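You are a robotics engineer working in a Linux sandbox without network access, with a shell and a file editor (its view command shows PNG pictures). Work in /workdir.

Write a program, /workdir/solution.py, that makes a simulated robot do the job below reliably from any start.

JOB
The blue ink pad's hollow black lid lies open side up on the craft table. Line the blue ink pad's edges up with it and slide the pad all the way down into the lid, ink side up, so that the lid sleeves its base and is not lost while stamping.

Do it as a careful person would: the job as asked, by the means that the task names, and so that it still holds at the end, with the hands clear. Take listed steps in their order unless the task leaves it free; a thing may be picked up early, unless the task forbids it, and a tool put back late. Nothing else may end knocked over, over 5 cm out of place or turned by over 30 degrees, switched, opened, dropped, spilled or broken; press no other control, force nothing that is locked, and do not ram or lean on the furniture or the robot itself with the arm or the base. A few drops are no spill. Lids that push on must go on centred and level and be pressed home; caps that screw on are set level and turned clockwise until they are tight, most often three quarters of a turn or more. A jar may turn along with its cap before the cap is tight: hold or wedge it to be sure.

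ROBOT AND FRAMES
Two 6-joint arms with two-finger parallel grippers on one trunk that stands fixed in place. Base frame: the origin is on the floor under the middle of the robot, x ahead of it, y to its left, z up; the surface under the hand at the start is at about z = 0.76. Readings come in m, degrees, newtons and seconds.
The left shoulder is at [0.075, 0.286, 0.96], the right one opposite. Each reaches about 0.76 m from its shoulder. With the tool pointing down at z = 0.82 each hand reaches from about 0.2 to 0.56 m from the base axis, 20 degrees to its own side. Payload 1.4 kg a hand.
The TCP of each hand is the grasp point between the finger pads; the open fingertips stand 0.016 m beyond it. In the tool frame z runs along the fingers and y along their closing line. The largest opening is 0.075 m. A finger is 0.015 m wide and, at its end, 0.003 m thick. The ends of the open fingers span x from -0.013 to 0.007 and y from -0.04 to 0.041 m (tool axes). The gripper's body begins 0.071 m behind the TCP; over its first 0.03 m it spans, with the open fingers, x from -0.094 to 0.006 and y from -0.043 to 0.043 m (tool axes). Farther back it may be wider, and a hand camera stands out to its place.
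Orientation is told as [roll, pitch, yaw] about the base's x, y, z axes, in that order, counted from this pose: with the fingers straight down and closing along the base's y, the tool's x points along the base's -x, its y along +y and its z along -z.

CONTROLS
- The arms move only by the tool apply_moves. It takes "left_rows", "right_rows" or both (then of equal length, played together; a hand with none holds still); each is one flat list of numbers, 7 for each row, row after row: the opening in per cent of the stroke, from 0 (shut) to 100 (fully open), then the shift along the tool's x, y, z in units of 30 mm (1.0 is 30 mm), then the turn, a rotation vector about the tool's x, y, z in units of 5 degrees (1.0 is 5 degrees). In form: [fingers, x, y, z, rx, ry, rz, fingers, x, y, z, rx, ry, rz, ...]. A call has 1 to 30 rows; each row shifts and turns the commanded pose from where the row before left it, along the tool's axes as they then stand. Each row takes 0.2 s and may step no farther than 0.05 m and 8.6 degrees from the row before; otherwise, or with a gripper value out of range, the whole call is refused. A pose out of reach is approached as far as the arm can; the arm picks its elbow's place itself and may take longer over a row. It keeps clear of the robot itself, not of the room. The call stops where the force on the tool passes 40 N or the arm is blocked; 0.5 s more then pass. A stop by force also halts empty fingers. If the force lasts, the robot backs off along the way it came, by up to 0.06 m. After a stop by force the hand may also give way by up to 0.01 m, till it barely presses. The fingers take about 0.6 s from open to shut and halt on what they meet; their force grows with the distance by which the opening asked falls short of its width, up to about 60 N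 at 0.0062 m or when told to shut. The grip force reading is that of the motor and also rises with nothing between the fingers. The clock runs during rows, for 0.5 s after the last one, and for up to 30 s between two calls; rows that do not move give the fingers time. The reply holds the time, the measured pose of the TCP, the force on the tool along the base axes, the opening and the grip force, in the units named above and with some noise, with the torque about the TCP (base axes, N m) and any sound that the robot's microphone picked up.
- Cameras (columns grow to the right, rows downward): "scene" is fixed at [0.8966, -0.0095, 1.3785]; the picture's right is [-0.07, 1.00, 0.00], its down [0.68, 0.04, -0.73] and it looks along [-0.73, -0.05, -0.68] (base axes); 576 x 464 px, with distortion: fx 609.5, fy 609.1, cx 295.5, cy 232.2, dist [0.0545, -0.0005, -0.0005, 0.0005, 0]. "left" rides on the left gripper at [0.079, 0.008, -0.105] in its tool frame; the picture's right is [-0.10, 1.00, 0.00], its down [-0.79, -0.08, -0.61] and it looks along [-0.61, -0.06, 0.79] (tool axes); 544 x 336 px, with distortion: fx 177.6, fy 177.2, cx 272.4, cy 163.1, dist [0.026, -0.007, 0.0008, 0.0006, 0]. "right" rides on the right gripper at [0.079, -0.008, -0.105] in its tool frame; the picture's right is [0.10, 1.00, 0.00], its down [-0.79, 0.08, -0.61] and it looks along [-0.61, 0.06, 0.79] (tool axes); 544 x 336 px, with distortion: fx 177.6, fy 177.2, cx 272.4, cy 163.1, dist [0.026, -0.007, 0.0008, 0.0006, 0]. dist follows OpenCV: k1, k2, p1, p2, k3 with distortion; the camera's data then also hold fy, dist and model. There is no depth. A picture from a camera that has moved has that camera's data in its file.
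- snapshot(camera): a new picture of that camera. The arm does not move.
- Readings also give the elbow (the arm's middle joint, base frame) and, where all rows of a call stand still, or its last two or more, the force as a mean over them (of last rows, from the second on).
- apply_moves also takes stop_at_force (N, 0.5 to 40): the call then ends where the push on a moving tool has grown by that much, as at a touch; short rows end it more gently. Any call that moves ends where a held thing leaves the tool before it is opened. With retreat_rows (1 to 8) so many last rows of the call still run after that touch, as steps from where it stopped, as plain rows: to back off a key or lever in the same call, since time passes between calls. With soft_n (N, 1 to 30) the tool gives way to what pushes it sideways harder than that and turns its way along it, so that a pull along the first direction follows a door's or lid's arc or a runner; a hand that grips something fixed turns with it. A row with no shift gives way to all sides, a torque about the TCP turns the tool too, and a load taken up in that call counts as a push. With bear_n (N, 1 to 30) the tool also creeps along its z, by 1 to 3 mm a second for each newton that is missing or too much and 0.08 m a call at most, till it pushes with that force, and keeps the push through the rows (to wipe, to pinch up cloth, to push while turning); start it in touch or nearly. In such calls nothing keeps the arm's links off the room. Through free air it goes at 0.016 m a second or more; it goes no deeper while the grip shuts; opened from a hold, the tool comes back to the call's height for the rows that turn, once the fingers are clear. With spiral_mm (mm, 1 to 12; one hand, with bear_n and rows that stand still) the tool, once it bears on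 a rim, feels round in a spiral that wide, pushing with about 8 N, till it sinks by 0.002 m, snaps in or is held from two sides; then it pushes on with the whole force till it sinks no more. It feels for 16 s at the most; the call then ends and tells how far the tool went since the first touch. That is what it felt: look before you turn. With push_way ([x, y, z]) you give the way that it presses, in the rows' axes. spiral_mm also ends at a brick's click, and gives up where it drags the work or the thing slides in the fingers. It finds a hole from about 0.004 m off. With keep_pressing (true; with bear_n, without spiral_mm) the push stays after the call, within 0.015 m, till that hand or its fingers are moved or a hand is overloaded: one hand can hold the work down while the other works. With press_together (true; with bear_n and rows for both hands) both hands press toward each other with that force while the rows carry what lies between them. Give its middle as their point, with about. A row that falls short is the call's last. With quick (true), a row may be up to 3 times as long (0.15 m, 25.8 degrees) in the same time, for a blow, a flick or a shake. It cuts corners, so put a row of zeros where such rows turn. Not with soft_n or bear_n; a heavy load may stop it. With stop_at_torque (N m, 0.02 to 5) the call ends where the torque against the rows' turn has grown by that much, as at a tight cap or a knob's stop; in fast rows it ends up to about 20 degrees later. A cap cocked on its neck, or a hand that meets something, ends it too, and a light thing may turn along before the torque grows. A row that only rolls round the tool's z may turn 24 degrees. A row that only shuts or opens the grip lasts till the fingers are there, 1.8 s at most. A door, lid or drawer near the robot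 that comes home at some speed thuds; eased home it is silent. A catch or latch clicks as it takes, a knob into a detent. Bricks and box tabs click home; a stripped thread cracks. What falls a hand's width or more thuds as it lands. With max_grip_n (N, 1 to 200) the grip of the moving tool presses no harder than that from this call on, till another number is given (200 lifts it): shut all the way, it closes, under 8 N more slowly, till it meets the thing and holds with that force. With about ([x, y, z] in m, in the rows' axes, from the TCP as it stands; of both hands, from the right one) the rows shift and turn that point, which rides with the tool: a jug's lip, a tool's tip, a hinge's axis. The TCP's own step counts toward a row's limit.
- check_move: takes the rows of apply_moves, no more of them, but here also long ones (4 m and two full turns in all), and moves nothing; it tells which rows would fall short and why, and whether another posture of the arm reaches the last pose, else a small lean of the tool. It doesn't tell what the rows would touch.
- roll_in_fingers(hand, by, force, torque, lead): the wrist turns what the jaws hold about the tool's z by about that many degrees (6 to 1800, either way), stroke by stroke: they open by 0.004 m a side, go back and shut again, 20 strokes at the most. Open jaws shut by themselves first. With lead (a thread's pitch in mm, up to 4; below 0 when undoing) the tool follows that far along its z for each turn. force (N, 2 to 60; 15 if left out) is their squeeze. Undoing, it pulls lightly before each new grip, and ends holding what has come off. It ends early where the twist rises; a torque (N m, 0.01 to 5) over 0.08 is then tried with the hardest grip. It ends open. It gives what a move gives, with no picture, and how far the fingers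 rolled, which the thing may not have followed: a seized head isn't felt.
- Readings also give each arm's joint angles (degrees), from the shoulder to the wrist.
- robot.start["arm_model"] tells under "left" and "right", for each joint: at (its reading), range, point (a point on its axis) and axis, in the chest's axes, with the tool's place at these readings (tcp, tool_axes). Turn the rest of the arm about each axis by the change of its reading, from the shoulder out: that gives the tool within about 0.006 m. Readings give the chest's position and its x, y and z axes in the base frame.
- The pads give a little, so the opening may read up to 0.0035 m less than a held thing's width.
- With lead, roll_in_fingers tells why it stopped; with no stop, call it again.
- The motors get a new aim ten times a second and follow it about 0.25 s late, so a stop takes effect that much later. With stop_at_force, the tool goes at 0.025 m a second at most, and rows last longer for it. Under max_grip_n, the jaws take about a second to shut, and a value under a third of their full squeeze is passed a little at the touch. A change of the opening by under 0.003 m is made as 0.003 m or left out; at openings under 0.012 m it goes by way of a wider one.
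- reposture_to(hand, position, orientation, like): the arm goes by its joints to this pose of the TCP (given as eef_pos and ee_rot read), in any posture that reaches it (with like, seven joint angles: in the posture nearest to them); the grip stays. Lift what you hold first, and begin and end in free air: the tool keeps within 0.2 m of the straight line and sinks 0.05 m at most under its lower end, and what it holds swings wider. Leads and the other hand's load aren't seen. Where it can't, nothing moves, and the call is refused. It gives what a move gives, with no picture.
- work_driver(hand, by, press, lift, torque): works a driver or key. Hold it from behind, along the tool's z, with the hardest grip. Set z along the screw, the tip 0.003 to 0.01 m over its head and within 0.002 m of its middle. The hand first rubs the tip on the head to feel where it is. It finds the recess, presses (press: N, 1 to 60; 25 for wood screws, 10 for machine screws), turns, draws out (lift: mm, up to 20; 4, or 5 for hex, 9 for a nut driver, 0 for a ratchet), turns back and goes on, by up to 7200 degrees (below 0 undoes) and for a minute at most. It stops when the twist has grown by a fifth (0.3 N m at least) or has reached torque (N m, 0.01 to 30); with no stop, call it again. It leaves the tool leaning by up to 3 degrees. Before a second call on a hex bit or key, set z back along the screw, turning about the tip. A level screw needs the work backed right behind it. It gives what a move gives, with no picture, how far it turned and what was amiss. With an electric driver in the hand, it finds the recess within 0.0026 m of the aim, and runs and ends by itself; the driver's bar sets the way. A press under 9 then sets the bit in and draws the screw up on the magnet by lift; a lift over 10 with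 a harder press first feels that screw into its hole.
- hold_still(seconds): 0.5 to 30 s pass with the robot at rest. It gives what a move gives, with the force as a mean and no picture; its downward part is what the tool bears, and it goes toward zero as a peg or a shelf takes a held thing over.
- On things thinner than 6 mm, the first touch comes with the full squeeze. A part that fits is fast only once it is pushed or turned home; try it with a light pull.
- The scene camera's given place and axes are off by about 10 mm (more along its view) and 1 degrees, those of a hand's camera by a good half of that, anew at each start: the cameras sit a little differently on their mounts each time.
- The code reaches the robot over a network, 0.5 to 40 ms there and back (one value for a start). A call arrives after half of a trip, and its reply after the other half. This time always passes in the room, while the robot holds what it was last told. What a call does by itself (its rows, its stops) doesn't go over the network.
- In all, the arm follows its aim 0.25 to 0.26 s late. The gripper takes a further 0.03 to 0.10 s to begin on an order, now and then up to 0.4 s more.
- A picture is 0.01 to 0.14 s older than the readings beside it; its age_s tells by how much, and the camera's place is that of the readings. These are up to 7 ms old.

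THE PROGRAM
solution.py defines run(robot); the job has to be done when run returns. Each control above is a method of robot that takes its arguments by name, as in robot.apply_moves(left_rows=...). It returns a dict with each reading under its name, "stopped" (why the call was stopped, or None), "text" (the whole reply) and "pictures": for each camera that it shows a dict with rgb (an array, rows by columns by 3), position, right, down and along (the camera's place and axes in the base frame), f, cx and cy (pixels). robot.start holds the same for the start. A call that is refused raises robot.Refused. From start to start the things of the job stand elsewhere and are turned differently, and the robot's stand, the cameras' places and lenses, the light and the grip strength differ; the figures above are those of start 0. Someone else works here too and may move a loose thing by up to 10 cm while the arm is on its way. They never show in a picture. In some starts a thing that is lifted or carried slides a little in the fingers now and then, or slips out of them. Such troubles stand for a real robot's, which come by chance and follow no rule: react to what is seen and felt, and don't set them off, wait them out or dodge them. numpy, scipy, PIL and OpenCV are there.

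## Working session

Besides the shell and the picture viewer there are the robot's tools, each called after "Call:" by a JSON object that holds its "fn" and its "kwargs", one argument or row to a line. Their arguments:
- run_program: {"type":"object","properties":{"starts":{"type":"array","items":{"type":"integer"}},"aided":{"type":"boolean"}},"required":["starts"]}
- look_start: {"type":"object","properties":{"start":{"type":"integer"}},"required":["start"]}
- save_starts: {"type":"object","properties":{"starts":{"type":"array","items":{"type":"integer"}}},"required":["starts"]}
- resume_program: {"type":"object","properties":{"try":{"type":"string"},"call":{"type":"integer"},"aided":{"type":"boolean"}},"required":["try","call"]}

Start 0 reads:
time: 0.0
left_eef_pos: [0.2634, 0.0681, 0.991]
left_ee_rot: [-0.6, 0.0, -0.2]
left_force: [1.0, -0.4, 0.0]
left_wrist_torque: [0.0, 0.04, 0.04]
left_gripper_width: 0.0749
left_finger_force: 0.2
left_joint angles: [42.9, 14.5, 0.0, 85.7, 79.4, 89.5, 42.7]
left_elbow: [0.123, 0.2409, 1.2159]
right_eef_pos: [0.2991, -0.1453, 1.0191]
right_ee_rot: [0.4, 0.0, 0.3]
right_force: [-0.3, -0.5, -0.4]
right_wrist_torque: [-0.04, 0.0, -0.01]
right_gripper_width: 0.0749
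right_finger_force: 0.0
right_joint angles: [28.5, 11.6, 0.0, 82.8, 85.4, 89.7, 28.2]
right_elbow: [0.124, -0.2648, 1.2189]
chest position: [0.0, -0.0001, 0.9601]
chest axes: [[1.0, 0.0002, 0.0], [-0.0002, 1.0, 0.0], [0.0, 0.0, 1.0]]
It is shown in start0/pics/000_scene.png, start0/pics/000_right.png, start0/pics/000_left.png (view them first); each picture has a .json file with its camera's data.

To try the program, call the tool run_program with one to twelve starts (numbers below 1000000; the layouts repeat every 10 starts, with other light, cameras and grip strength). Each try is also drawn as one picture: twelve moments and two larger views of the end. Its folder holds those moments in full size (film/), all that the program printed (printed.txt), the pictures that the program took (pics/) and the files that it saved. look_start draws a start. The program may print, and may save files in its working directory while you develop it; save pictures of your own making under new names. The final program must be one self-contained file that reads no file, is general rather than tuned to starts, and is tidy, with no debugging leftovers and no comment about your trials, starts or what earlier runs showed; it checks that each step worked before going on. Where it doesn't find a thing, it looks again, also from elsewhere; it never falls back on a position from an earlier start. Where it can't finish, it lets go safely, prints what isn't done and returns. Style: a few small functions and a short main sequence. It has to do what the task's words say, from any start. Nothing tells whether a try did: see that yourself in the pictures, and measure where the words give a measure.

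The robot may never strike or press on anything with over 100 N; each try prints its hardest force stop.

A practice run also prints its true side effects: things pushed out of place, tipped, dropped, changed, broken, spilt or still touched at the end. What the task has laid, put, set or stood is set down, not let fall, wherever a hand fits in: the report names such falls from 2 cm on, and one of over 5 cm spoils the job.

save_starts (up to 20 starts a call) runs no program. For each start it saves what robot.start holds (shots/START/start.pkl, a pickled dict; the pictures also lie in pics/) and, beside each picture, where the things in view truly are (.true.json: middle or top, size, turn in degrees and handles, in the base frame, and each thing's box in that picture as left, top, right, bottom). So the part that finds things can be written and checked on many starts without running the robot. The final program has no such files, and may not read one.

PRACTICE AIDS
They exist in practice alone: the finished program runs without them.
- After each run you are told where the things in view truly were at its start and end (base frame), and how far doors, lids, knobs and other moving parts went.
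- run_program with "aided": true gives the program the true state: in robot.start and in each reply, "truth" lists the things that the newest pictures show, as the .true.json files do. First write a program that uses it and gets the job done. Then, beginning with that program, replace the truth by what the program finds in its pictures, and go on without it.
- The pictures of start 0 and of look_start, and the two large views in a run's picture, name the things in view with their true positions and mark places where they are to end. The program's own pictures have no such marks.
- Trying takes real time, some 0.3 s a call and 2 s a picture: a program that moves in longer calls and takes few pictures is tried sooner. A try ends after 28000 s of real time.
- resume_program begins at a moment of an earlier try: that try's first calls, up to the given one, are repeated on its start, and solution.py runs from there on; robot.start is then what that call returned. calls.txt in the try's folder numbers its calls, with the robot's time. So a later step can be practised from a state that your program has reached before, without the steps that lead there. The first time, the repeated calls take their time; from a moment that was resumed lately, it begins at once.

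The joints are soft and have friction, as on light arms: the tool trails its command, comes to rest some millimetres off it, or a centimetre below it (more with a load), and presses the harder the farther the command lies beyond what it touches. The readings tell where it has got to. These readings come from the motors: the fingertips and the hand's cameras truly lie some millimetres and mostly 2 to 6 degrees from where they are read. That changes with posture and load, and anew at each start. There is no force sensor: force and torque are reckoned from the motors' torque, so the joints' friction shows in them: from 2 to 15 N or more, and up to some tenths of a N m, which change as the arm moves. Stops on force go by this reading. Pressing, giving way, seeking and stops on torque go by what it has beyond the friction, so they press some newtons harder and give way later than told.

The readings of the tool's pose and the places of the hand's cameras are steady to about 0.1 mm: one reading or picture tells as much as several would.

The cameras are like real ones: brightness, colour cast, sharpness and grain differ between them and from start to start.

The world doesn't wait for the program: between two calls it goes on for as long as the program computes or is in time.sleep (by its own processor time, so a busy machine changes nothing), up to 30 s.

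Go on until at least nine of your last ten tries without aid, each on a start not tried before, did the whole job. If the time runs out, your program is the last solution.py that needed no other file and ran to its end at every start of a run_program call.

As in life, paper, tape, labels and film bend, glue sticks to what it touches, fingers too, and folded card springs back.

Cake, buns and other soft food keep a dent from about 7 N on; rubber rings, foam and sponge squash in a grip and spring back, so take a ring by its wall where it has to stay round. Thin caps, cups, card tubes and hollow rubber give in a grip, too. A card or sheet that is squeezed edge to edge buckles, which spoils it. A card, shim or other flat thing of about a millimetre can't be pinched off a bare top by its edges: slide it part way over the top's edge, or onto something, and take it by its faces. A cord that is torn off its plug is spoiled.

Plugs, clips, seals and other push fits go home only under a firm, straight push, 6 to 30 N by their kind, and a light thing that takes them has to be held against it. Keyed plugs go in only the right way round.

```bash
cd /workdir; ls -laR . | head -50; cat start0/pics/*.json
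```

```text
.:
total 16
drwxr-xr-x  4 agent agent 4096 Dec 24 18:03 .
drwxr-xr-x 22 root  root  4096 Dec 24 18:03 ..
drwxr-xr-x  2 agent agent 4096 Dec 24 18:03 pics
drwxr-xr-x  3 agent agent 4096 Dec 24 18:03 start0

./pics:
total 8
drwxr-xr-x 2 agent agent 4096 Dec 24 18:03 .
drwxr-xr-x 4 agent agent 4096 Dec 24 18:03 ..

./start0:
total 12
drwxr-xr-x 3 agent agent 4096 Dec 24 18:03 .
drwxr-xr-x 4 agent agent 4096 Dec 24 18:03 ..
drwxr-xr-x 2 agent agent 4096 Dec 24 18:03 pics

./start0/pics:
total 860
drwxr-xr-x 2 agent agent   4096 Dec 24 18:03 .
drwxr-xr-x 3 agent agent   4096 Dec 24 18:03 ..
-rw-r--r-- 1 agent agent    275 Jan  1  1970 000_left.json
-rw-r--r-- 1 agent agent 257358 Jan  1  1970 000_left.png
-rw-r--r-- 1 agent agent    275 Jan  1  1970 000_right.json
-rw-r--r-- 1 agent agent 228299 Jan  1  1970 000_right.png
-rw-r--r-- 1 agent agent    277 Jan  1  1970 000_scene.json
-rw-r--r-- 1 agent agent 370512 Jan  1  1970 000_scene.png
{"position": [0.1839, 0.0767, 1.0953], "right": [0.1008, 0.9948, -0.0098], "down": [0.7882, -0.0739, 0.611], "along": [0.6071, -0.0693, -0.7916], "f": 177.6, "cx": 272.4, "cy": 163.1, "fy": 177.2, "dist": [0.026, -0.007, 0.0008, 0.0006, 0], "model": "radial", "age_s": 0.102}{"position": [0.2198, -0.1542, 1.1248], "right": [-0.1021, 0.9947, 0.0076], "down": [0.7879, 0.0762, 0.6111], "along": [0.6073, 0.0684, -0.7915], "f": 177.6, "cx": 272.4, "cy": 163.1, "fy": 177.2, "dist": [0.026, -0.007, 0.0008, 0.0006, 0], "model": "radial", "age_s": 0.126}{"position": [0.8966, -0.0095, 1.3785], "right": [-0.0662, 0.9978, 0.0], "down": [0.6778, 0.045, -0.7339], "along": [-0.7323, -0.0486, -0.6793], "f": 609.5, "cx": 295.5, "cy": 232.2, "fy": 609.1, "dist": [0.0545, -0.0005, -0.0005, 0.0005, 0], "model": "radial", "age_s": 0.113}
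```

View /workdir/start0/pics/000_scene.png

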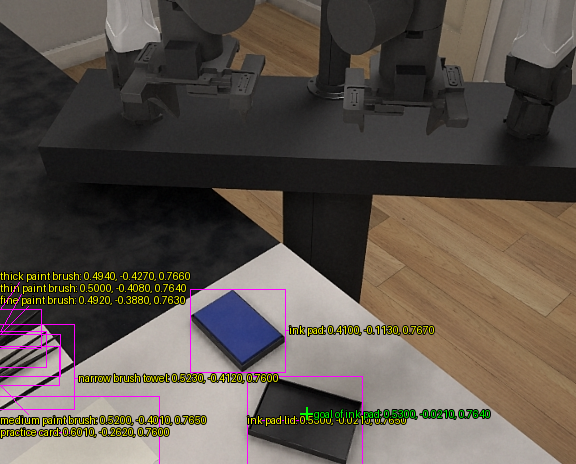

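View /workdir/start0/pics/000_right.png

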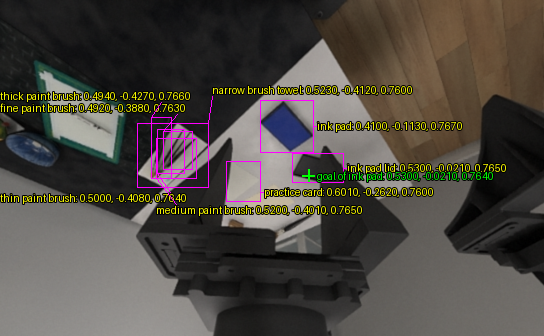

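View /workdir/start0/pics/000_left.png

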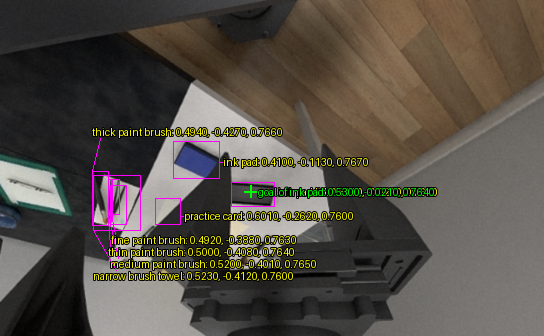

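Call:
{"fn": "save_starts", "kwargs": {
  "starts": [0,1,2,3,4,5,6,7,8,9,10,11,12,13,14,15,16,17,18,19]
}}

```text
shots/0: start.pkl, pics/000_scene.true.json, pics/000_right.true.json, pics/000_left.true.json
shots/1: start.pkl, pics/000_scene.true.json, pics/000_right.true.json, pics/000_left.true.json
shots/2: start.pkl, pics/000_scene.true.json, pics/000_right.true.json, pics/000_left.true.json
shots/3: start.pkl, pics/000_scene.true.json, pics/000_right.true.json, pics/000_left.true.json
shots/4: start.pkl, pics/000_scene.true.json, pics/000_right.true.json, pics/000_left.true.json
shots/5: start.pkl, pics/000_scene.true.json, pics/000_right.true.json, pics/000_left.true.json
shots/6: start.pkl, pics/000_scene.true.json, pics/000_right.true.json, pics/000_left.true.json
shots/7: start.pkl, pics/000_scene.true.json, pics/000_right.true.json, pics/000_left.true.json
shots/8: start.pkl, pics/000_scene.true.json, pics/000_right.true.json, pics/000_left.true.json
shots/9: start.pkl, pics/000_scene.true.json, pics/000_right.true.json, pics/000_left.true.json
shots/10: start.pkl, pics/000_scene.true.json, pics/000_right.true.json, pics/000_left.true.json
shots/11: start.pkl, pics/000_scene.true.json, pics/000_right.true.json, pics/000_left.true.json
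shots/12: start.pkl, pics/000_scene.true.json, pics/000_right.true.json, pics/000_left.true.json
shots/13: start.pkl, pics/000_scene.true.json, pics/000_right.true.json, pics/000_left.true.json
shots/14: start.pkl, pics/000_scene.true.json, pics/000_right.true.json, pics/000_left.true.json
shots/15: start.pkl, pics/000_scene.true.json, pics/000_right.true.json, pics/000_left.true.json
shots/16: start.pkl, pics/000_scene.true.json, pics/000_right.true.json, pics/000_left.true.json
shots/17: start.pkl, pics/000_scene.true.json, pics/000_right.true.json, pics/000_left.true.json
shots/18: start.pkl, pics/000_scene.true.json, pics/000_right.true.json, pics/000_left.true.json
shots/19: start.pkl, pics/000_scene.true.json, pics/000_right.true.json, pics/000_left.true.json
```

```bash
cd /workdir; ls -R shots | head -40; nproc; free -g; python3 -c "import cv2,scipy,numpy;print(cv2.__version__,scipy.__version__,numpy.__version__)"; python3 --version; pip list 2>/dev/null
```

```text
shots:
0
1
10
11
12
13
14
15
16
17
18
19
2
3
4
5
6
7
8
9

shots/0:
pics
start.pkl

shots/0/pics:
000_left.json
000_left.png
000_left.true.json
000_right.json
000_right.png
000_right.true.json
000_scene.json
000_scene.png
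000_scene.true.json

shots/1:
pics
start.pkl
2
               total        used        free      shared  buff/cache   available
Mem:               3           0           3           0           0           3
Swap:              0           0           0
4.12.0 1.16.1 2.3.5
Python 3.13.15
```

```bash
cd /workdir; cat shots/0/pics/000_scene.true.json; echo; python3 -c "
import pickle,json
s=pickle.load(open('shots/0/start.pkl','rb'))
for k,v in s.items():
    if k=='pictures':
        for c,p in v.items(): print(c,{a:(b if a!='rgb' else b.shape) for a,b in p.items()})
    else: print(k,repr(v))
for i in range(20):
    d={}
    for c in ['scene','left','right']:
        t=json.load(open(f'shots/{i}/pics/000_{c}.true.json'))
        print(i,c,type(t),len(t))
"
```

```text
{"time_s": 0.0, "things": [{"name": "ink pad", "centre": [0.41, -0.113, 0.767], "size": [0.106, 0.068, 0.014], "yaw": -135.0, "tilt": 0, "foot_top_z": [0.76, 0.774], "box": [190, 289, 285, 372]}, {"name": "ink pad lid", "centre": [0.53, -0.021, 0.765], "size": [0.111, 0.073, 0.01], "yaw": -105.0, "tilt": 0, "foot_top_z": [0.76, 0.77], "box": [247, 376, 362, 465]}, {"name": "fine paint brush", "centre": [0.492, -0.388, 0.763], "size": [0.162, 0.004, 0.004], "yaw": -41.0, "tilt": 0, "foot_top_z": [0.76, 0.766], "box": [-3, 334, 60, 376]}, {"name": "practice card", "centre": [0.601, -0.262, 0.76], "size": [0.108, 0.14, 0.0], "yaw": -131.0, "tilt": 0, "foot_top_z": [0.76, 0.76], "box": [-2, 396, 159, 472]}, {"name": "thin paint brush", "centre": [0.5, -0.408, 0.764], "size": [0.182, 0.006, 0.006], "yaw": -38.0, "tilt": 0, "foot_top_z": [0.76, 0.768], "box": [-3, 331, 46, 367]}, {"name": "medium paint brush", "centre": [0.52, -0.401, 0.765], "size": [0.2, 0.009, 0.009], "yaw": -45.0, "tilt": 1, "foot_top_z": [0.76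, 0.77], "box": [-3, 346, 59, 385]}, {"name": "thick paint brush", "centre": [0.494, -0.427, 0.766], "size": [0.225, 0.011, 0.011], "yaw": -30.0, "tilt": 0, "foot_top_z": [0.76, 0.773], "box": [-3, 309, 41, 348]}, {"name": "narrow brush towel", "centre": [0.523, -0.412, 0.76], "corners": [[0.578, -0.52, 0.762], [0.633, -0.463, 0.761], [0.468, -0.304, 0.76], [0.413, -0.362, 0.76]], "top_z": 0.762, "own_corners": [[0.468, -0.304, 0.76], [0.413, -0.362, 0.76], [0.578, -0.52, 0.762], [0.633, -0.463, 0.761]], "lies_open": 1.0, "box": [-3, 324, 74, 409]}]}
stopped None
text 'time: 0.0\nleft_eef_pos: [0.2634, 0.0681, 0.991]\nleft_ee_rot: [-0.6, 0.0, -0.2]\nleft_force: [1.0, -0.4, 0.0]\nleft_wrist_torque: [0.0, 0.04, 0.04]\nleft_gripper_width: 0.0749\nleft_finger_force: 0.2\nleft_joint angles: [42.9, 14.5, 0.0, 85.7, 79.4, 89.5, 42.7]\nleft_elbow: [0.123, 0.2409, 1.2159]\nright_eef_pos: [0.2991, -0.1453, 1.0191]\nright_ee_rot: [0.4, 0.0, 0.3]\nright_force: [-0.3, -0.5, -0.4]\nright_wrist_torque: [-0.04, 0.0, -0.01]\nright_gripper_width: 0.0749\nright_finger_force: 0.0\nright_joint angles: [28.5, 11.6, 0.0, 82.8, 85.4, 89.7, 28.2]\nright_elbow: [0.124, -0.2648, 1.2189]\nchest position: [0.0, -0.0001, 0.9601]\nchest axes: [[1.0, 0.0002, 0.0], [-0.0002, 1.0, 0.0], [0.0, 0.0, 1.0]]'
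time 0.0
left_eef_pos [0.2634, 0.0681, 0.991]
left_ee_rot [-0.6, 0.0, -0.2]
left_force [1.0, -0.4, 0.0]
left_wrist_torque [0.0, 0.04, 0.04]
left_gripper_width 0.0749
left_finger_force 0.2
left_joint angles [42.9, 14.5, 0.0, 85.7, 79.4, 89.5, 42.7]
left_elbow [0.123, 0.2409, 1.2159]
right_eef_pos [0.2991, -0.1453, 1.0191]
right_ee_rot [0.4, 0.0, 0.3]
right_force [-0.3, -0.5, -0.4]
right_wrist_torque [-0.04, 0.0, -0.01]
right_gripper_width 0.0749
right_finger_force 0.0
right_joint angles [28.5, 11.6, 0.0, 82.8, 85.4, 89.7, 28.2]
right_elbow [0.124, -0.2648, 1.2189]
chest position [0.0, -0.0001, 0.9601]
chest axes [[1.0, 0.0002, 0.0], [-0.0002, 1.0, 0.0], [0.0, 0.0, 1.0]]
scene {'position': array([ 0.8966, -0.0095,  1.3785]), 'right': array([-0.0662,  0.9978,  0.    ]), 'down': array([ 0.6778,  0.045 , -0.7339]), 'along': array([-0.7323, -0.0486, -0.6793]), 'f': 609.5, 'cx': 295.5, 'cy': 232.2, 'fy': 609.1, 'dist': array([ 0.0545, -0.0005, -0.0005,  0.0005,  0.    ]), 'model': 'radial', 'age_s': 0.113, 'rgb': (464, 576, 3)}
right {'position': array([ 0.2198, -0.1542,  1.1248]), 'right': array([-0.1021,  0.9947,  0.0076]), 'down': array([0.7879, 0.0762, 0.6111]), 'along': array([ 0.6073,  0.0684, -0.7915]), 'f': 177.6, 'cx': 272.4, 'cy': 163.1, 'fy': 177.2, 'dist': array([ 0.026 , -0.007 ,  0.0008,  0.0006,  0.    ]), 'model': 'radial', 'age_s': 0.126, 'rgb': (336, 544, 3)}
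left {'position': array([0.1839, 0.0767, 1.0953]), 'right': array([ 0.1008,  0.9948, -0.0098]), 'down': array([ 0.7882, -0.0739,  0.611 ]), 'along': array([ 0.6071, -0.0693, -0.7916]), 'f': 177.6, 'cx': 272.4, 'cy': 163.1, 'fy': 177.2, 'dist': array([ 0.026 , -0.007 ,  0.0008,  0.0006,  0.    ]), 'model': 'radial', 'age_s': 0.102, 'rgb': (336, 544, 3)}
arm_model {'left': {'at': [42.93, 14.47, 0.0, 85.73, 79.41, 89.53, 42.73], 'range': [[-148.0, 173.0], [-88.0, 118.0], [0.0, 0.0], [2.0, 175.0], [-88.0, 88.0], [2.0, 178.0], [-118.0, 118.0]], 'point': [[0.06, 0.3, -0.0409], [0.0746, 0.2864, 0.0], [0.0746, 0.2864, 0.0], [0.1229, 0.2414, 0.2556], [0.3072, 0.07, 0.2713], [0.3365, 0.0427, 0.1976], [0.3076, 0.0692, 0.162]], 'axis': [[0.0, 0.0, -1.0], [0.6812, 0.7321, 0.0], [0.0, 0.0, 0.0], [0.6812, 0.7321, 0.0], [0.6812, 0.7321, 0.0], [0.7321, -0.6811, 0.0069], [0.0005, 0.0107, 0.9999]], 'slides': [False, False, False, False, False, False, False], 'tcp': [0.2635, 0.068, 0.031], 'tool_axes': [[-1.0, 0.0036, 0.0004], [0.0036, 0.9999, -0.0107], [-0.0005, -0.0107, -0.9999]]}, 'right': {'at': [28.51, 11.64, 0.0, 82.76, 85.44, 89.67, 28.25], 'range': [[-148.0, 173.0], [-88.0, 118.0], [0.0, 0.0], [2.0, 175.0], [-88.0, 88.0], [2.0, 178.0], [-118.0, 118.0]], 'point': [[0.06, -0.3, -0.0409], [0.0776, -0.2904, 0.0], [0.0776, -0.2904, 0.0], [0.1244, -0.265, 0.2586], [0.3431, -0.1462, 0.2996], [0.378, -0.1273, 0.2257], [0.3432, -0.1459, 0.1903]], 'axis': [[0.0, 0.0, 1.0], [-0.4773, 0.8787, 0.0], [0.0, 0.0, 0.0], [-0.4773, 0.8787, 0.0], [-0.4773, 0.8787, 0.0], [-0.8787, -0.4773, -0.0029], [-0.0002, 0.0065, -1.0]], 'slides': [False, False, False, False, False, False, False], 'tcp': [0.2992, -0.1453, 0.0593], 'tool_axes': [[-1.0, -0.0046, 0.0002], [-0.0046, 1.0, 0.0065], [-0.0002, 0.0065, -1.0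]]}}
0 scene <class 'dict'> 2
0 left <class 'dict'> 2
0 right <class 'dict'> 2
1 scene <class 'dict'> 2
1 left <class 'dict'> 2
1 right <class 'dict'> 2
2 scene <class 'dict'> 2
2 left <class 'dict'> 2
2 right <class 'dict'> 2
3 scene <class 'dict'> 2
3 left <class 'dict'> 2
3 right <class 'dict'> 2
4 scene <class 'dict'> 2
4 left <class 'dict'> 2
4 right <class 'dict'> 2
5 scene <class 'dict'> 2
5 left <class 'dict'> 2
5 right <class 'dict'> 2
6 scene <class 'dict'> 2
6 left <class 'dict'> 2
6 right <class 'dict'> 2
7 scene <class 'dict'> 2
7 left <class 'dict'> 2
7 right <class 'dict'> 2
8 scene <class 'dict'> 2
8 left <class 'dict'> 2
8 right <class 'dict'> 2
9 scene <class 'dict'> 2
9 left <class 'dict'> 2
9 right <class 'dict'> 2
10 scene <class 'dict'> 2
10 left <class 'dict'> 2
10 right <class 'dict'> 2
11 scene <class 'dict'> 2
11 left <class 'dict'> 2
11 right <class 'dict'> 2
12 scene <class 'dict'> 2
12 left <class 'dict'> 2
12 right <class 'dict'> 2
13 scene <class 'dict'> 2
13 left <class 'dict'> 2
13 right <class 'dict'> 2
14 scene <class 'dict'> 2
14 left <class 'dict'> 2
14 right <class 'dict'> 2
15 scene <class 'dict'> 2
15 left <class 'dict'> 2
15 right <class 'dict'> 2
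16 scene <class 'dict'> 2
16 left <class 'dict'> 2
16 right <class 'dict'> 2
17 scene <class 'dict'> 2
17 left <class 'dict'> 2
17 right <class 'dict'> 2
18 scene <class 'dict'> 2
18 left <class 'dict'> 2
18 right <class 'dict'> 2
19 scene <class 'dict'> 2
19 left <class 'dict'> 2
19 right <class 'dict'> 2
```

```bash
cd /workdir; python3 -c "
import pickle,json,numpy as np,cv2
ims=[]
for i in range(20):
    s=pickle.load(open(f'shots/{i}/start.pkl','rb'))
    d={}
    for c in ['scene','left','right']:
        t=json.load(open(f'shots/{i}/pics/000_{c}.true.json'))
        for th in t['things']:
            d.setdefault(th['name'],[th,[]])[1].append(c)
    print(i,s['left_eef_pos'],s['right_eef_pos'],s['chest position'],s['pictures']['scene']['position'])
    for n in d:
        if 'ink' in n or 'stamp' in n: print('   ',n,d[n][0]['centre'],d[n][0]['size'],d[n][0]['yaw'],d[n][0].get('foot_top_z'),d[n][1])
    print('    ',[n for n in d if 'ink' not in n])
    ims.append(s['pictures']['scene']['rgb'])
for k in range(2):
    m=np.vstack([np.hstack(ims[k*10+j*3:k*10+j*3+3]) for j in range(3)])
    cv2.imwrite(f'm{k}.png',m[:,:,::-1])
"
```

```text
0 [0.2634, 0.0681, 0.991] [0.2991, -0.1453, 1.0191] [0.0, -0.0001, 0.9601] [ 0.8966 -0.0095  1.3785]
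    ink pad [0.41, -0.113, 0.767] [0.106, 0.068, 0.014] -135.0 [0.76, 0.774] ['scene', 'left', 'right']
    ink pad lid [0.53, -0.021, 0.765] [0.111, 0.073, 0.01] -105.0 [0.76, 0.77] ['scene', 'left', 'right']
     ['fine paint brush', 'practice card', 'thin paint brush', 'medium paint brush', 'thick paint brush', 'narrow brush towel']
1 [0.3236, 0.0855, 0.9629] [0.3238, -0.2238, 1.0056] [0.0001, -0.0001, 0.96] [ 0.8836 -0.3173  1.3489]
    ink pad [0.445, -0.148, 0.767] [0.106, 0.068, 0.014] -135.0 [0.76, 0.774] ['scene', 'left', 'right']
    ink pad lid [0.566, -0.057, 0.765] [0.111, 0.073, 0.01] -105.0 [0.76, 0.77] ['scene', 'left', 'right']
     ['fine paint brush', 'thin paint brush', 'medium paint brush', 'thick paint brush', 'practice card', 'narrow brush towel', 'bottom-edge tape strip', 'left-edge tape strip']
2 [0.3439, 0.1911, 0.9617] [0.2845, -0.4284, 0.9812] [-0.0001, -0.0, 0.96] [ 1.0336 -0.0287  1.3894]
    ink pad [0.41, 0.028, 0.767] [0.106, 0.068, 0.014] -135.0 [0.76, 0.774] ['scene', 'left', 'right']
    ink pad lid [0.53, 0.12, 0.765] [0.111, 0.073, 0.01] -105.0 [0.76, 0.77] ['scene', 'left', 'right']
     ['crimson paint pan', 'bottom-edge tape strip', 'dark violet paint pan', 'teal paint pan', 'mixing flap', 'right-edge tape strip', 'ochre paint pan', 'orange pan of yellow paint', 'white wax crayon', 'large craft mat', 'blue paint pan', 'watercolour card', 'watercolour tin', 'small craft mat']
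3 [0.2971, 0.1542, 1.022] [0.3489, -0.183, 0.9619] [-0.0001, -0.0001, 0.9601] [ 0.8873 -0.0681  1.3894]
    ink pad [0.41, -0.042, 0.767] [0.106, 0.068, 0.014] -135.0 [0.76, 0.774] ['scene', 'left', 'right']
    ink pad lid [0.53, 0.049, 0.765] [0.111, 0.073, 0.01] -105.0 [0.76, 0.77] ['scene', 'left', 'right']
     ['fine paint brush', 'thin paint brush', 'medium paint brush', 'thick paint brush', 'narrow brush towel', 'practice card', 'bottom-edge tape strip', 'left-edge tape strip', 'white wax crayon', 'watercolour card', 'small craft mat', 'large craft mat', 'flat greeting card', 'right-edge tape strip']
4 [0.2483, 0.1105, 1.0248] [0.3124, -0.1171, 0.9631] [-0.0, 0.0, 0.96] [0.8217 0.0075 1.4604]
    ink pad [0.41, -0.042, 0.767] [0.106, 0.068, 0.014] -135.0 [0.76, 0.774] ['scene', 'left', 'right']
    ink pad lid [0.53, 0.049, 0.765] [0.111, 0.073, 0.01] -105.0 [0.76, 0.77] ['scene', 'left', 'right']
     ['fine paint brush', 'thin paint brush', 'medium paint brush', 'practice card', 'thick paint brush', 'narrow brush towel', 'bottom-edge tape strip', 'left-edge tape strip', 'white wax crayon', 'flat greeting card', 'watercolour card', 'large craft mat', 'small craft mat']
5 [0.2948, 0.1586, 1.0025] [0.322, -0.0829, 0.962] [-0.0002, -0.0, 0.96] [0.6458 0.3966 1.4498]
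    ink pad [0.375, -0.007, 0.767] [0.106, 0.068, 0.014] -135.0 [0.76, 0.774] ['scene', 'left', 'right']
    ink pad lid [0.495, 0.085, 0.765] [0.111, 0.073, 0.01] -105.0 [0.76, 0.77] ['scene', 'left', 'right']
     ['fine paint brush', 'practice card', 'thin paint brush', 'medium paint brush', 'thick paint brush', 'narrow brush towel', 'flat greeting card', 'bottom-edge tape strip', 'left-edge tape strip', 'white wax crayon', 'watercolour card', 'small craft mat', 'large craft mat', 'sketching pencil']
6 [0.2772, 0.1869, 1.0081] [0.2756, -0.4428, 0.9893] [0.0002, 0.0002, 0.9601] [ 0.9956 -0.1449  1.39  ]
    ink pad [0.375, -0.007, 0.767] [0.106, 0.068, 0.014] -135.0 [0.76, 0.774] ['scene', 'left', 'right']
    ink pad lid [0.495, 0.085, 0.765] [0.111, 0.073, 0.01] -105.0 [0.76, 0.77] ['scene', 'left', 'right']
     ['bottom-edge tape strip', 'white wax crayon', 'right-edge tape strip', 'crimson paint pan', 'large craft mat', 'watercolour card', 'small craft mat', 'teal paint pan', 'dark violet paint pan', 'ochre paint pan', 'left-edge tape strip', 'mixing flap', 'orange pan of yellow paint', 'blue paint pan']
7 [0.2593, 0.0845, 0.9968] [0.3023, -0.1405, 1.0027] [-0.0001, 0.0001, 0.96] [0.9135 0.1441 1.3551]
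    ink pad [0.41, -0.042, 0.767] [0.106, 0.068, 0.014] -135.0 [0.76, 0.774] ['scene', 'left', 'right']
    ink pad lid [0.53, 0.05, 0.765] [0.111, 0.073, 0.01] -105.0 [0.76, 0.77] ['scene', 'left', 'right']
     ['fine paint brush', 'thin paint brush', 'medium paint brush', 'thick paint brush', 'narrow brush towel', 'practice card', 'bottom-edge tape strip', 'left-edge tape strip', 'white wax crayon', 'watercolour card', 'large craft mat', 'small craft mat']
8 [0.2678, 0.0568, 0.9827] [0.3615, -0.2862, 0.9623] [0.0, -0.0001, 0.9602] [ 0.9137 -0.0728  1.3913]
    ink pad [0.445, -0.148, 0.767] [0.106, 0.068, 0.014] -135.0 [0.76, 0.774] ['scene', 'left', 'right']
    ink pad lid [0.566, -0.057, 0.765] [0.111, 0.073, 0.01] -105.0 [0.76, 0.77] ['scene', 'left', 'right']
     ['fine paint brush', 'thin paint brush', 'medium paint brush', 'thick paint brush', 'narrow brush towel', 'practice card', 'bottom-edge tape strip', 'left-edge tape strip', 'white wax crayon', 'watercolour card', 'large craft mat', 'small craft mat', 'right-edge tape strip', 'flat greeting card']
9 [0.28, 0.1827, 1.0077] [0.2594, -0.0848, 0.9997] [-0.0001, 0.0001, 0.96] [ 0.9812 -0.1102  1.3781]
    ink pad [0.516, 0.064, 0.767] [0.106, 0.068, 0.014] -135.0 [0.76, 0.774] ['scene', 'left', 'right']
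    ink pad lid [0.636, 0.156, 0.765] [0.111, 0.073, 0.01] -105.0 [0.76, 0.77] ['scene', 'left', 'right']
     ['bottom-edge tape strip', 'fine paint brush', 'mixing flap', 'thin paint brush']
10 [0.3152, 0.106, 0.9627] [0.2875, -0.1693, 0.9844] [0.0001, 0.0, 0.96] [0.9333 0.1055 1.3095]
    ink pad [0.41, -0.113, 0.767] [0.106, 0.068, 0.014] -135.0 [0.76, 0.774] ['scene', 'left', 'right']
    ink pad lid [0.53, -0.021, 0.765] [0.111, 0.073, 0.01] -105.0 [0.76, 0.77] ['scene', 'left', 'right']
     ['fine paint brush', 'thin paint brush', 'practice card', 'medium paint brush', 'thick paint brush', 'narrow brush towel', 'bottom-edge tape strip', 'left-edge tape strip']
11 [0.2602, 0.079, 0.9949] [0.3311, -0.2134, 0.9621] [0.0, -0.0001, 0.9599] [0.9239 0.1954 1.3045]
    ink pad [0.445, -0.148, 0.767] [0.106, 0.068, 0.014] -135.0 [0.76, 0.774] ['scene', 'left', 'right']
    ink pad lid [0.566, -0.057, 0.765] [0.111, 0.073, 0.01] -105.0 [0.76, 0.77] ['scene', 'left', 'right']
     ['fine paint brush', 'thin paint brush', 'medium paint brush', 'practice card', 'thick paint brush', 'narrow brush towel', 'bottom-edge tape strip', 'left-edge tape strip', 'white wax crayon', 'flat greeting card']
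12 [0.3392, 0.1996, 0.9616] [0.2681, -0.0536, 1.0025] [0.0, -0.0, 0.9599] [0.7902 0.2966 1.4537]
    ink pad [0.41, 0.028, 0.767] [0.106, 0.068, 0.014] -135.0 [0.76, 0.774] ['scene', 'left', 'right']
    ink pad lid [0.53, 0.12, 0.765] [0.111, 0.073, 0.01] -105.0 [0.76, 0.77] ['scene', 'left', 'right']
     ['fine paint brush', 'thin paint brush', 'medium paint brush', 'thick paint brush', 'narrow brush towel', 'practice card', 'bottom-edge tape strip', 'left-edge tape strip']
13 [0.3053, 0.1333, 0.9959] [0.2991, -0.148, 1.0034] [0.0001, -0.0001, 0.9602] [ 0.9756 -0.0784  1.2744]
    ink pad [0.41, -0.042, 0.767] [0.106, 0.068, 0.014] -135.0 [0.76, 0.774] ['scene', 'left', 'right']
    ink pad lid [0.53, 0.05, 0.765] [0.111, 0.073, 0.01] -105.0 [0.76, 0.77] ['scene', 'left', 'right']
     ['fine paint brush', 'thin paint brush', 'medium paint brush', 'thick paint brush', 'narrow brush towel', 'practice card', 'bottom-edge tape strip', 'left-edge tape strip', 'white wax crayon', 'watercolour card', 'large craft mat', 'small craft mat']
14 [0.3106, 0.1217, 0.9623] [0.3167, -0.1045, 0.9629] [0.0001, -0.0001, 0.96] [1.0062 0.1761 1.7521]
    ink pad [0.41, -0.042, 0.767] [0.106, 0.068, 0.014] -135.0 [0.76, 0.774] ['scene', 'left', 'right']
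    ink pad lid [0.53, 0.05, 0.765] [0.111, 0.073, 0.01] -105.0 [0.76, 0.77] ['scene', 'left', 'right']
     ['fine paint brush', 'thin paint brush', 'practice card', 'medium paint brush', 'thick paint brush', 'narrow brush towel', 'bottom-edge tape strip', 'left-edge tape strip', 'flat greeting card', 'white wax crayon', 'watercolour card', 'small craft mat', 'large craft mat']
15 [0.3007, 0.1472, 1.0088] [0.2649, -0.0619, 1.0022] [-0.0002, -0.0001, 0.96] [1.1833 0.4078 1.4475]
    ink pad [0.375, -0.007, 0.767] [0.106, 0.068, 0.014] -135.0 [0.76, 0.774] ['scene', 'left', 'right']
    ink pad lid [0.495, 0.085, 0.765] [0.111, 0.073, 0.01] -105.0 [0.76, 0.77] ['scene', 'left', 'right']
     ['fine paint brush', 'thin paint brush', 'practice card', 'medium paint brush', 'thick paint brush', 'narrow brush towel', 'bottom-edge tape strip']
16 [0.3081, 0.1288, 0.9864] [0.2753, -0.4426, 0.9924] [-0.0, -0.0001, 0.96] [ 0.8311 -0.3015  1.5321]
    ink pad [0.375, -0.007, 0.767] [0.106, 0.068, 0.014] -135.0 [0.76, 0.774] ['scene', 'left', 'right']
    ink pad lid [0.495, 0.085, 0.765] [0.111, 0.073, 0.01] -105.0 [0.76, 0.77] ['scene', 'left', 'right']
     ['bottom-edge tape strip', 'white wax crayon', 'right-edge tape strip', 'crimson paint pan', 'large craft mat', 'watercolour card', 'small craft mat', 'teal paint pan', 'dark violet paint pan', 'ochre paint pan', 'mixing flap', 'left-edge tape strip', 'orange pan of yellow paint', 'blue paint pan']
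17 [0.3148, 0.107, 0.9625] [0.2981, -0.1496, 1.023] [-0.0001, -0.0, 0.96] [ 0.9782 -0.0741  1.2865]
    ink pad [0.41, -0.042, 0.767] [0.106, 0.068, 0.014] -135.0 [0.76, 0.774] ['scene', 'left', 'right']
    ink pad lid [0.53, 0.05, 0.765] [0.111, 0.073, 0.01] -105.0 [0.76, 0.77] ['scene', 'left', 'right']
     ['fine paint brush', 'thin paint brush', 'medium paint brush', 'thick paint brush', 'narrow brush towel', 'practice card', 'bottom-edge tape strip', 'left-edge tape strip', 'white wax crayon', 'watercolour card']
18 [0.2718, 0.0296, 0.9628] [0.3202, -0.2309, 1.0006] [0.0001, -0.0, 0.96] [ 0.9138 -0.2326  1.3638]
    ink pad [0.445, -0.148, 0.767] [0.106, 0.068, 0.014] -135.0 [0.76, 0.774] ['scene', 'left', 'right']
    ink pad lid [0.566, -0.057, 0.765] [0.111, 0.073, 0.01] -105.0 [0.76, 0.77] ['scene', 'left', 'right']
     ['fine paint brush', 'thin paint brush', 'medium paint brush', 'thick paint brush', 'narrow brush towel', 'practice card', 'bottom-edge tape strip', 'left-edge tape strip', 'white wax crayon']
19 [0.3106, 0.2447, 1.0205] [0.2659, -0.0607, 0.9619] [-0.0001, 0.0001, 0.96] [1.0364 0.0749 1.3406]
    ink pad [0.516, 0.064, 0.767] [0.106, 0.068, 0.014] -135.0 [0.76, 0.774] ['scene', 'left', 'right']
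    ink pad lid [0.636, 0.156, 0.765] [0.111, 0.073, 0.01] -105.0 [0.76, 0.77] ['scene', 'left', 'right']
     ['bottom-edge tape strip', 'fine paint brush', 'thin paint brush', 'mixing flap', 'thick paint brush', 'medium paint brush', 'left-edge tape strip', 'white wax crayon', 'narrow brush towel']
```

View /workdir/m0.png

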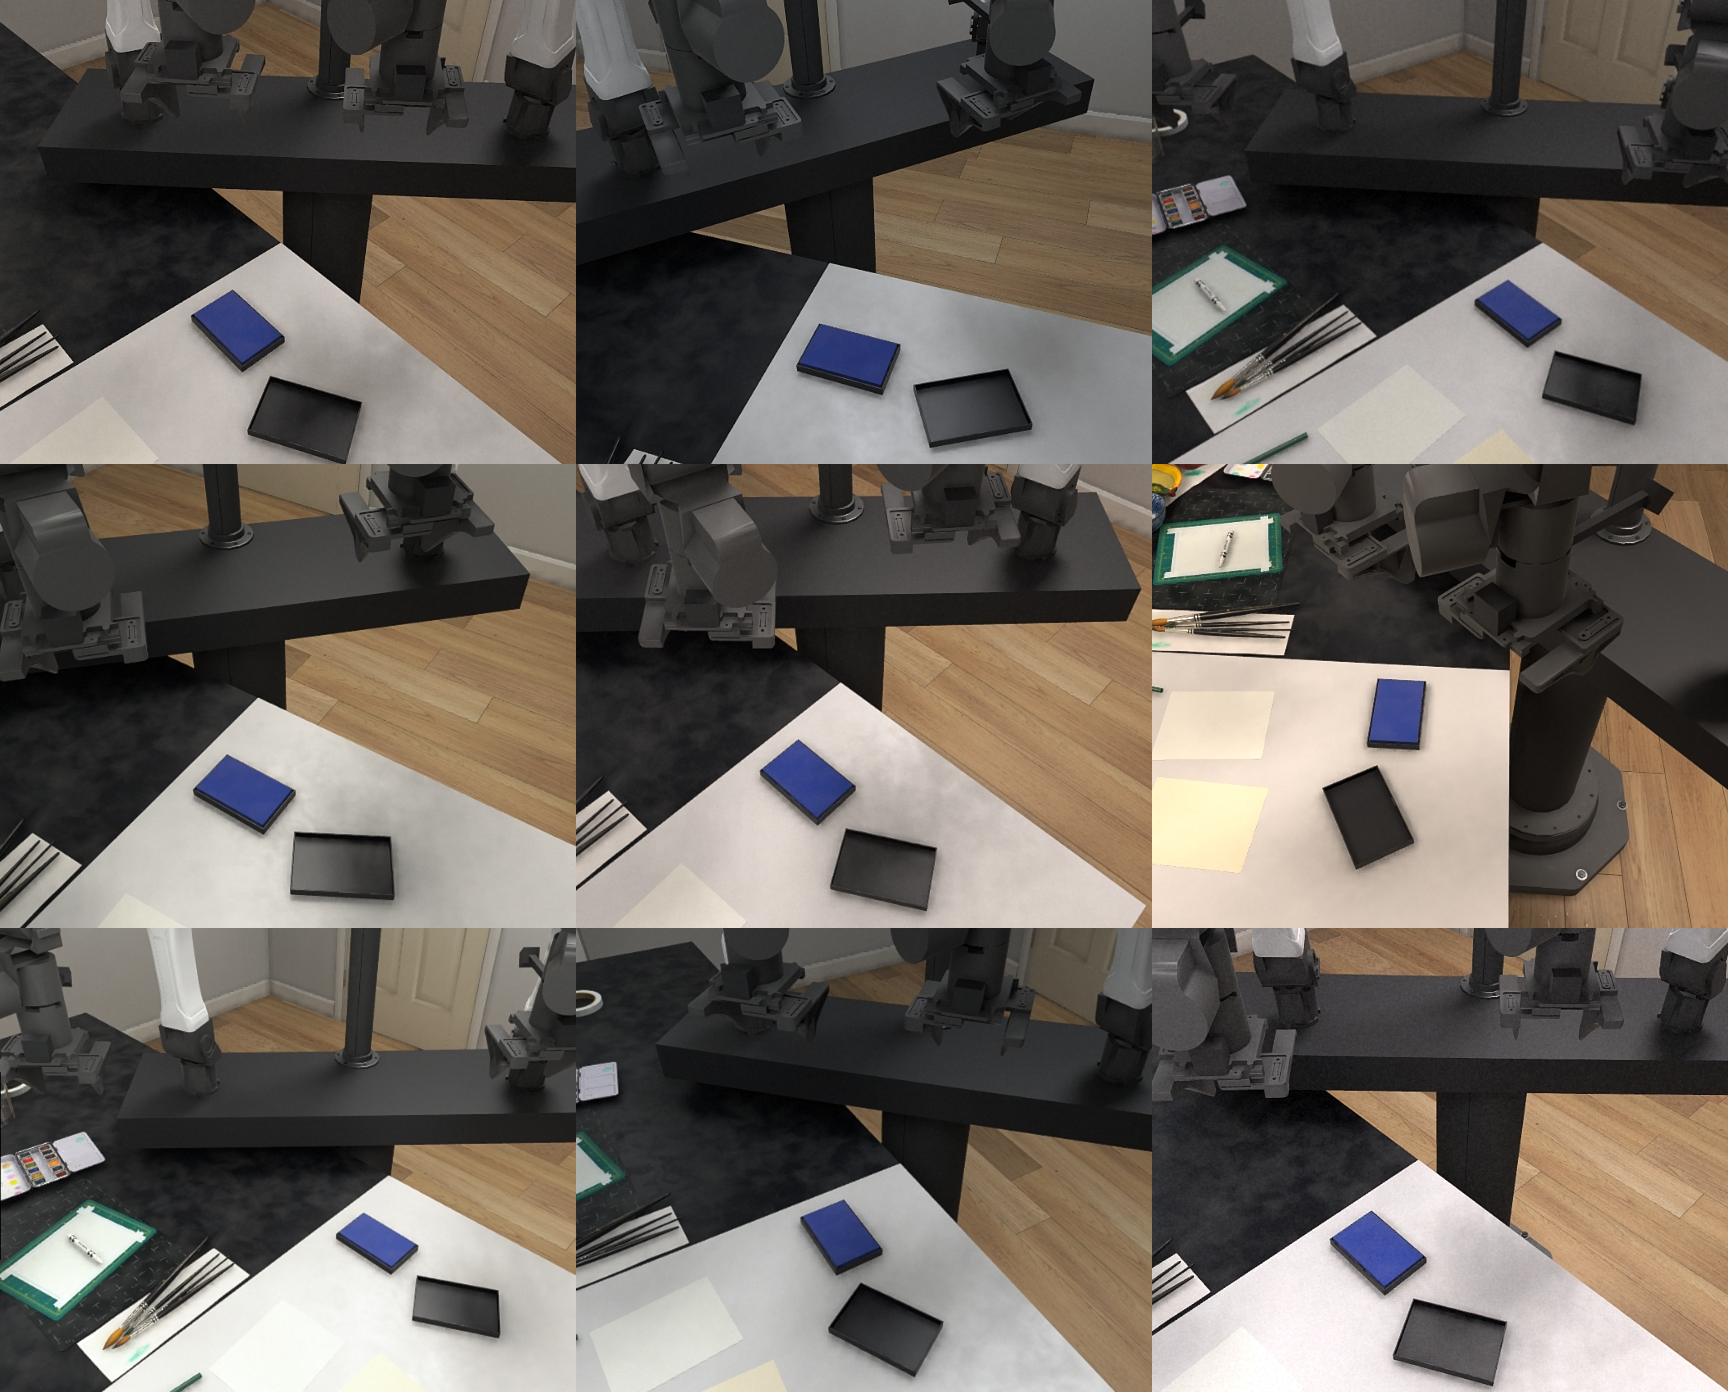

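```bash
cd /workdir; python3 -c "
import pickle,json,numpy as np,cv2
ims=[]
for i in [0,1,3,5,8,13]:
    s=pickle.load(open(f'shots/{i}/start.pkl','rb'))
    t=json.load(open(f'shots/{i}/pics/000_scene.true.json'))
    row=[]
    for th in t['things']:
        if 'ink pad' in th['name']:
            b=th['box'];cx=(b[0]+b[2])/2;cy=(b[1]+b[3])/2
            c=cv2.getRectSubPix(s['pictures']['scene']['rgb'],(130,110),(cx,cy))
            c=(255*(c/255.)**0.6).astype(np.uint8)
            row.append(cv2.resize(c,None,fx=4,fy=4,interpolation=cv2.INTER_CUBIC))
    ims.append(np.vstack(row))
cv2.imwrite('z.png',np.vstack([np.hstack(ims[:3]),np.hstack(ims[3:])])[:,:,::-1])
"
```

```text
(no output)
```

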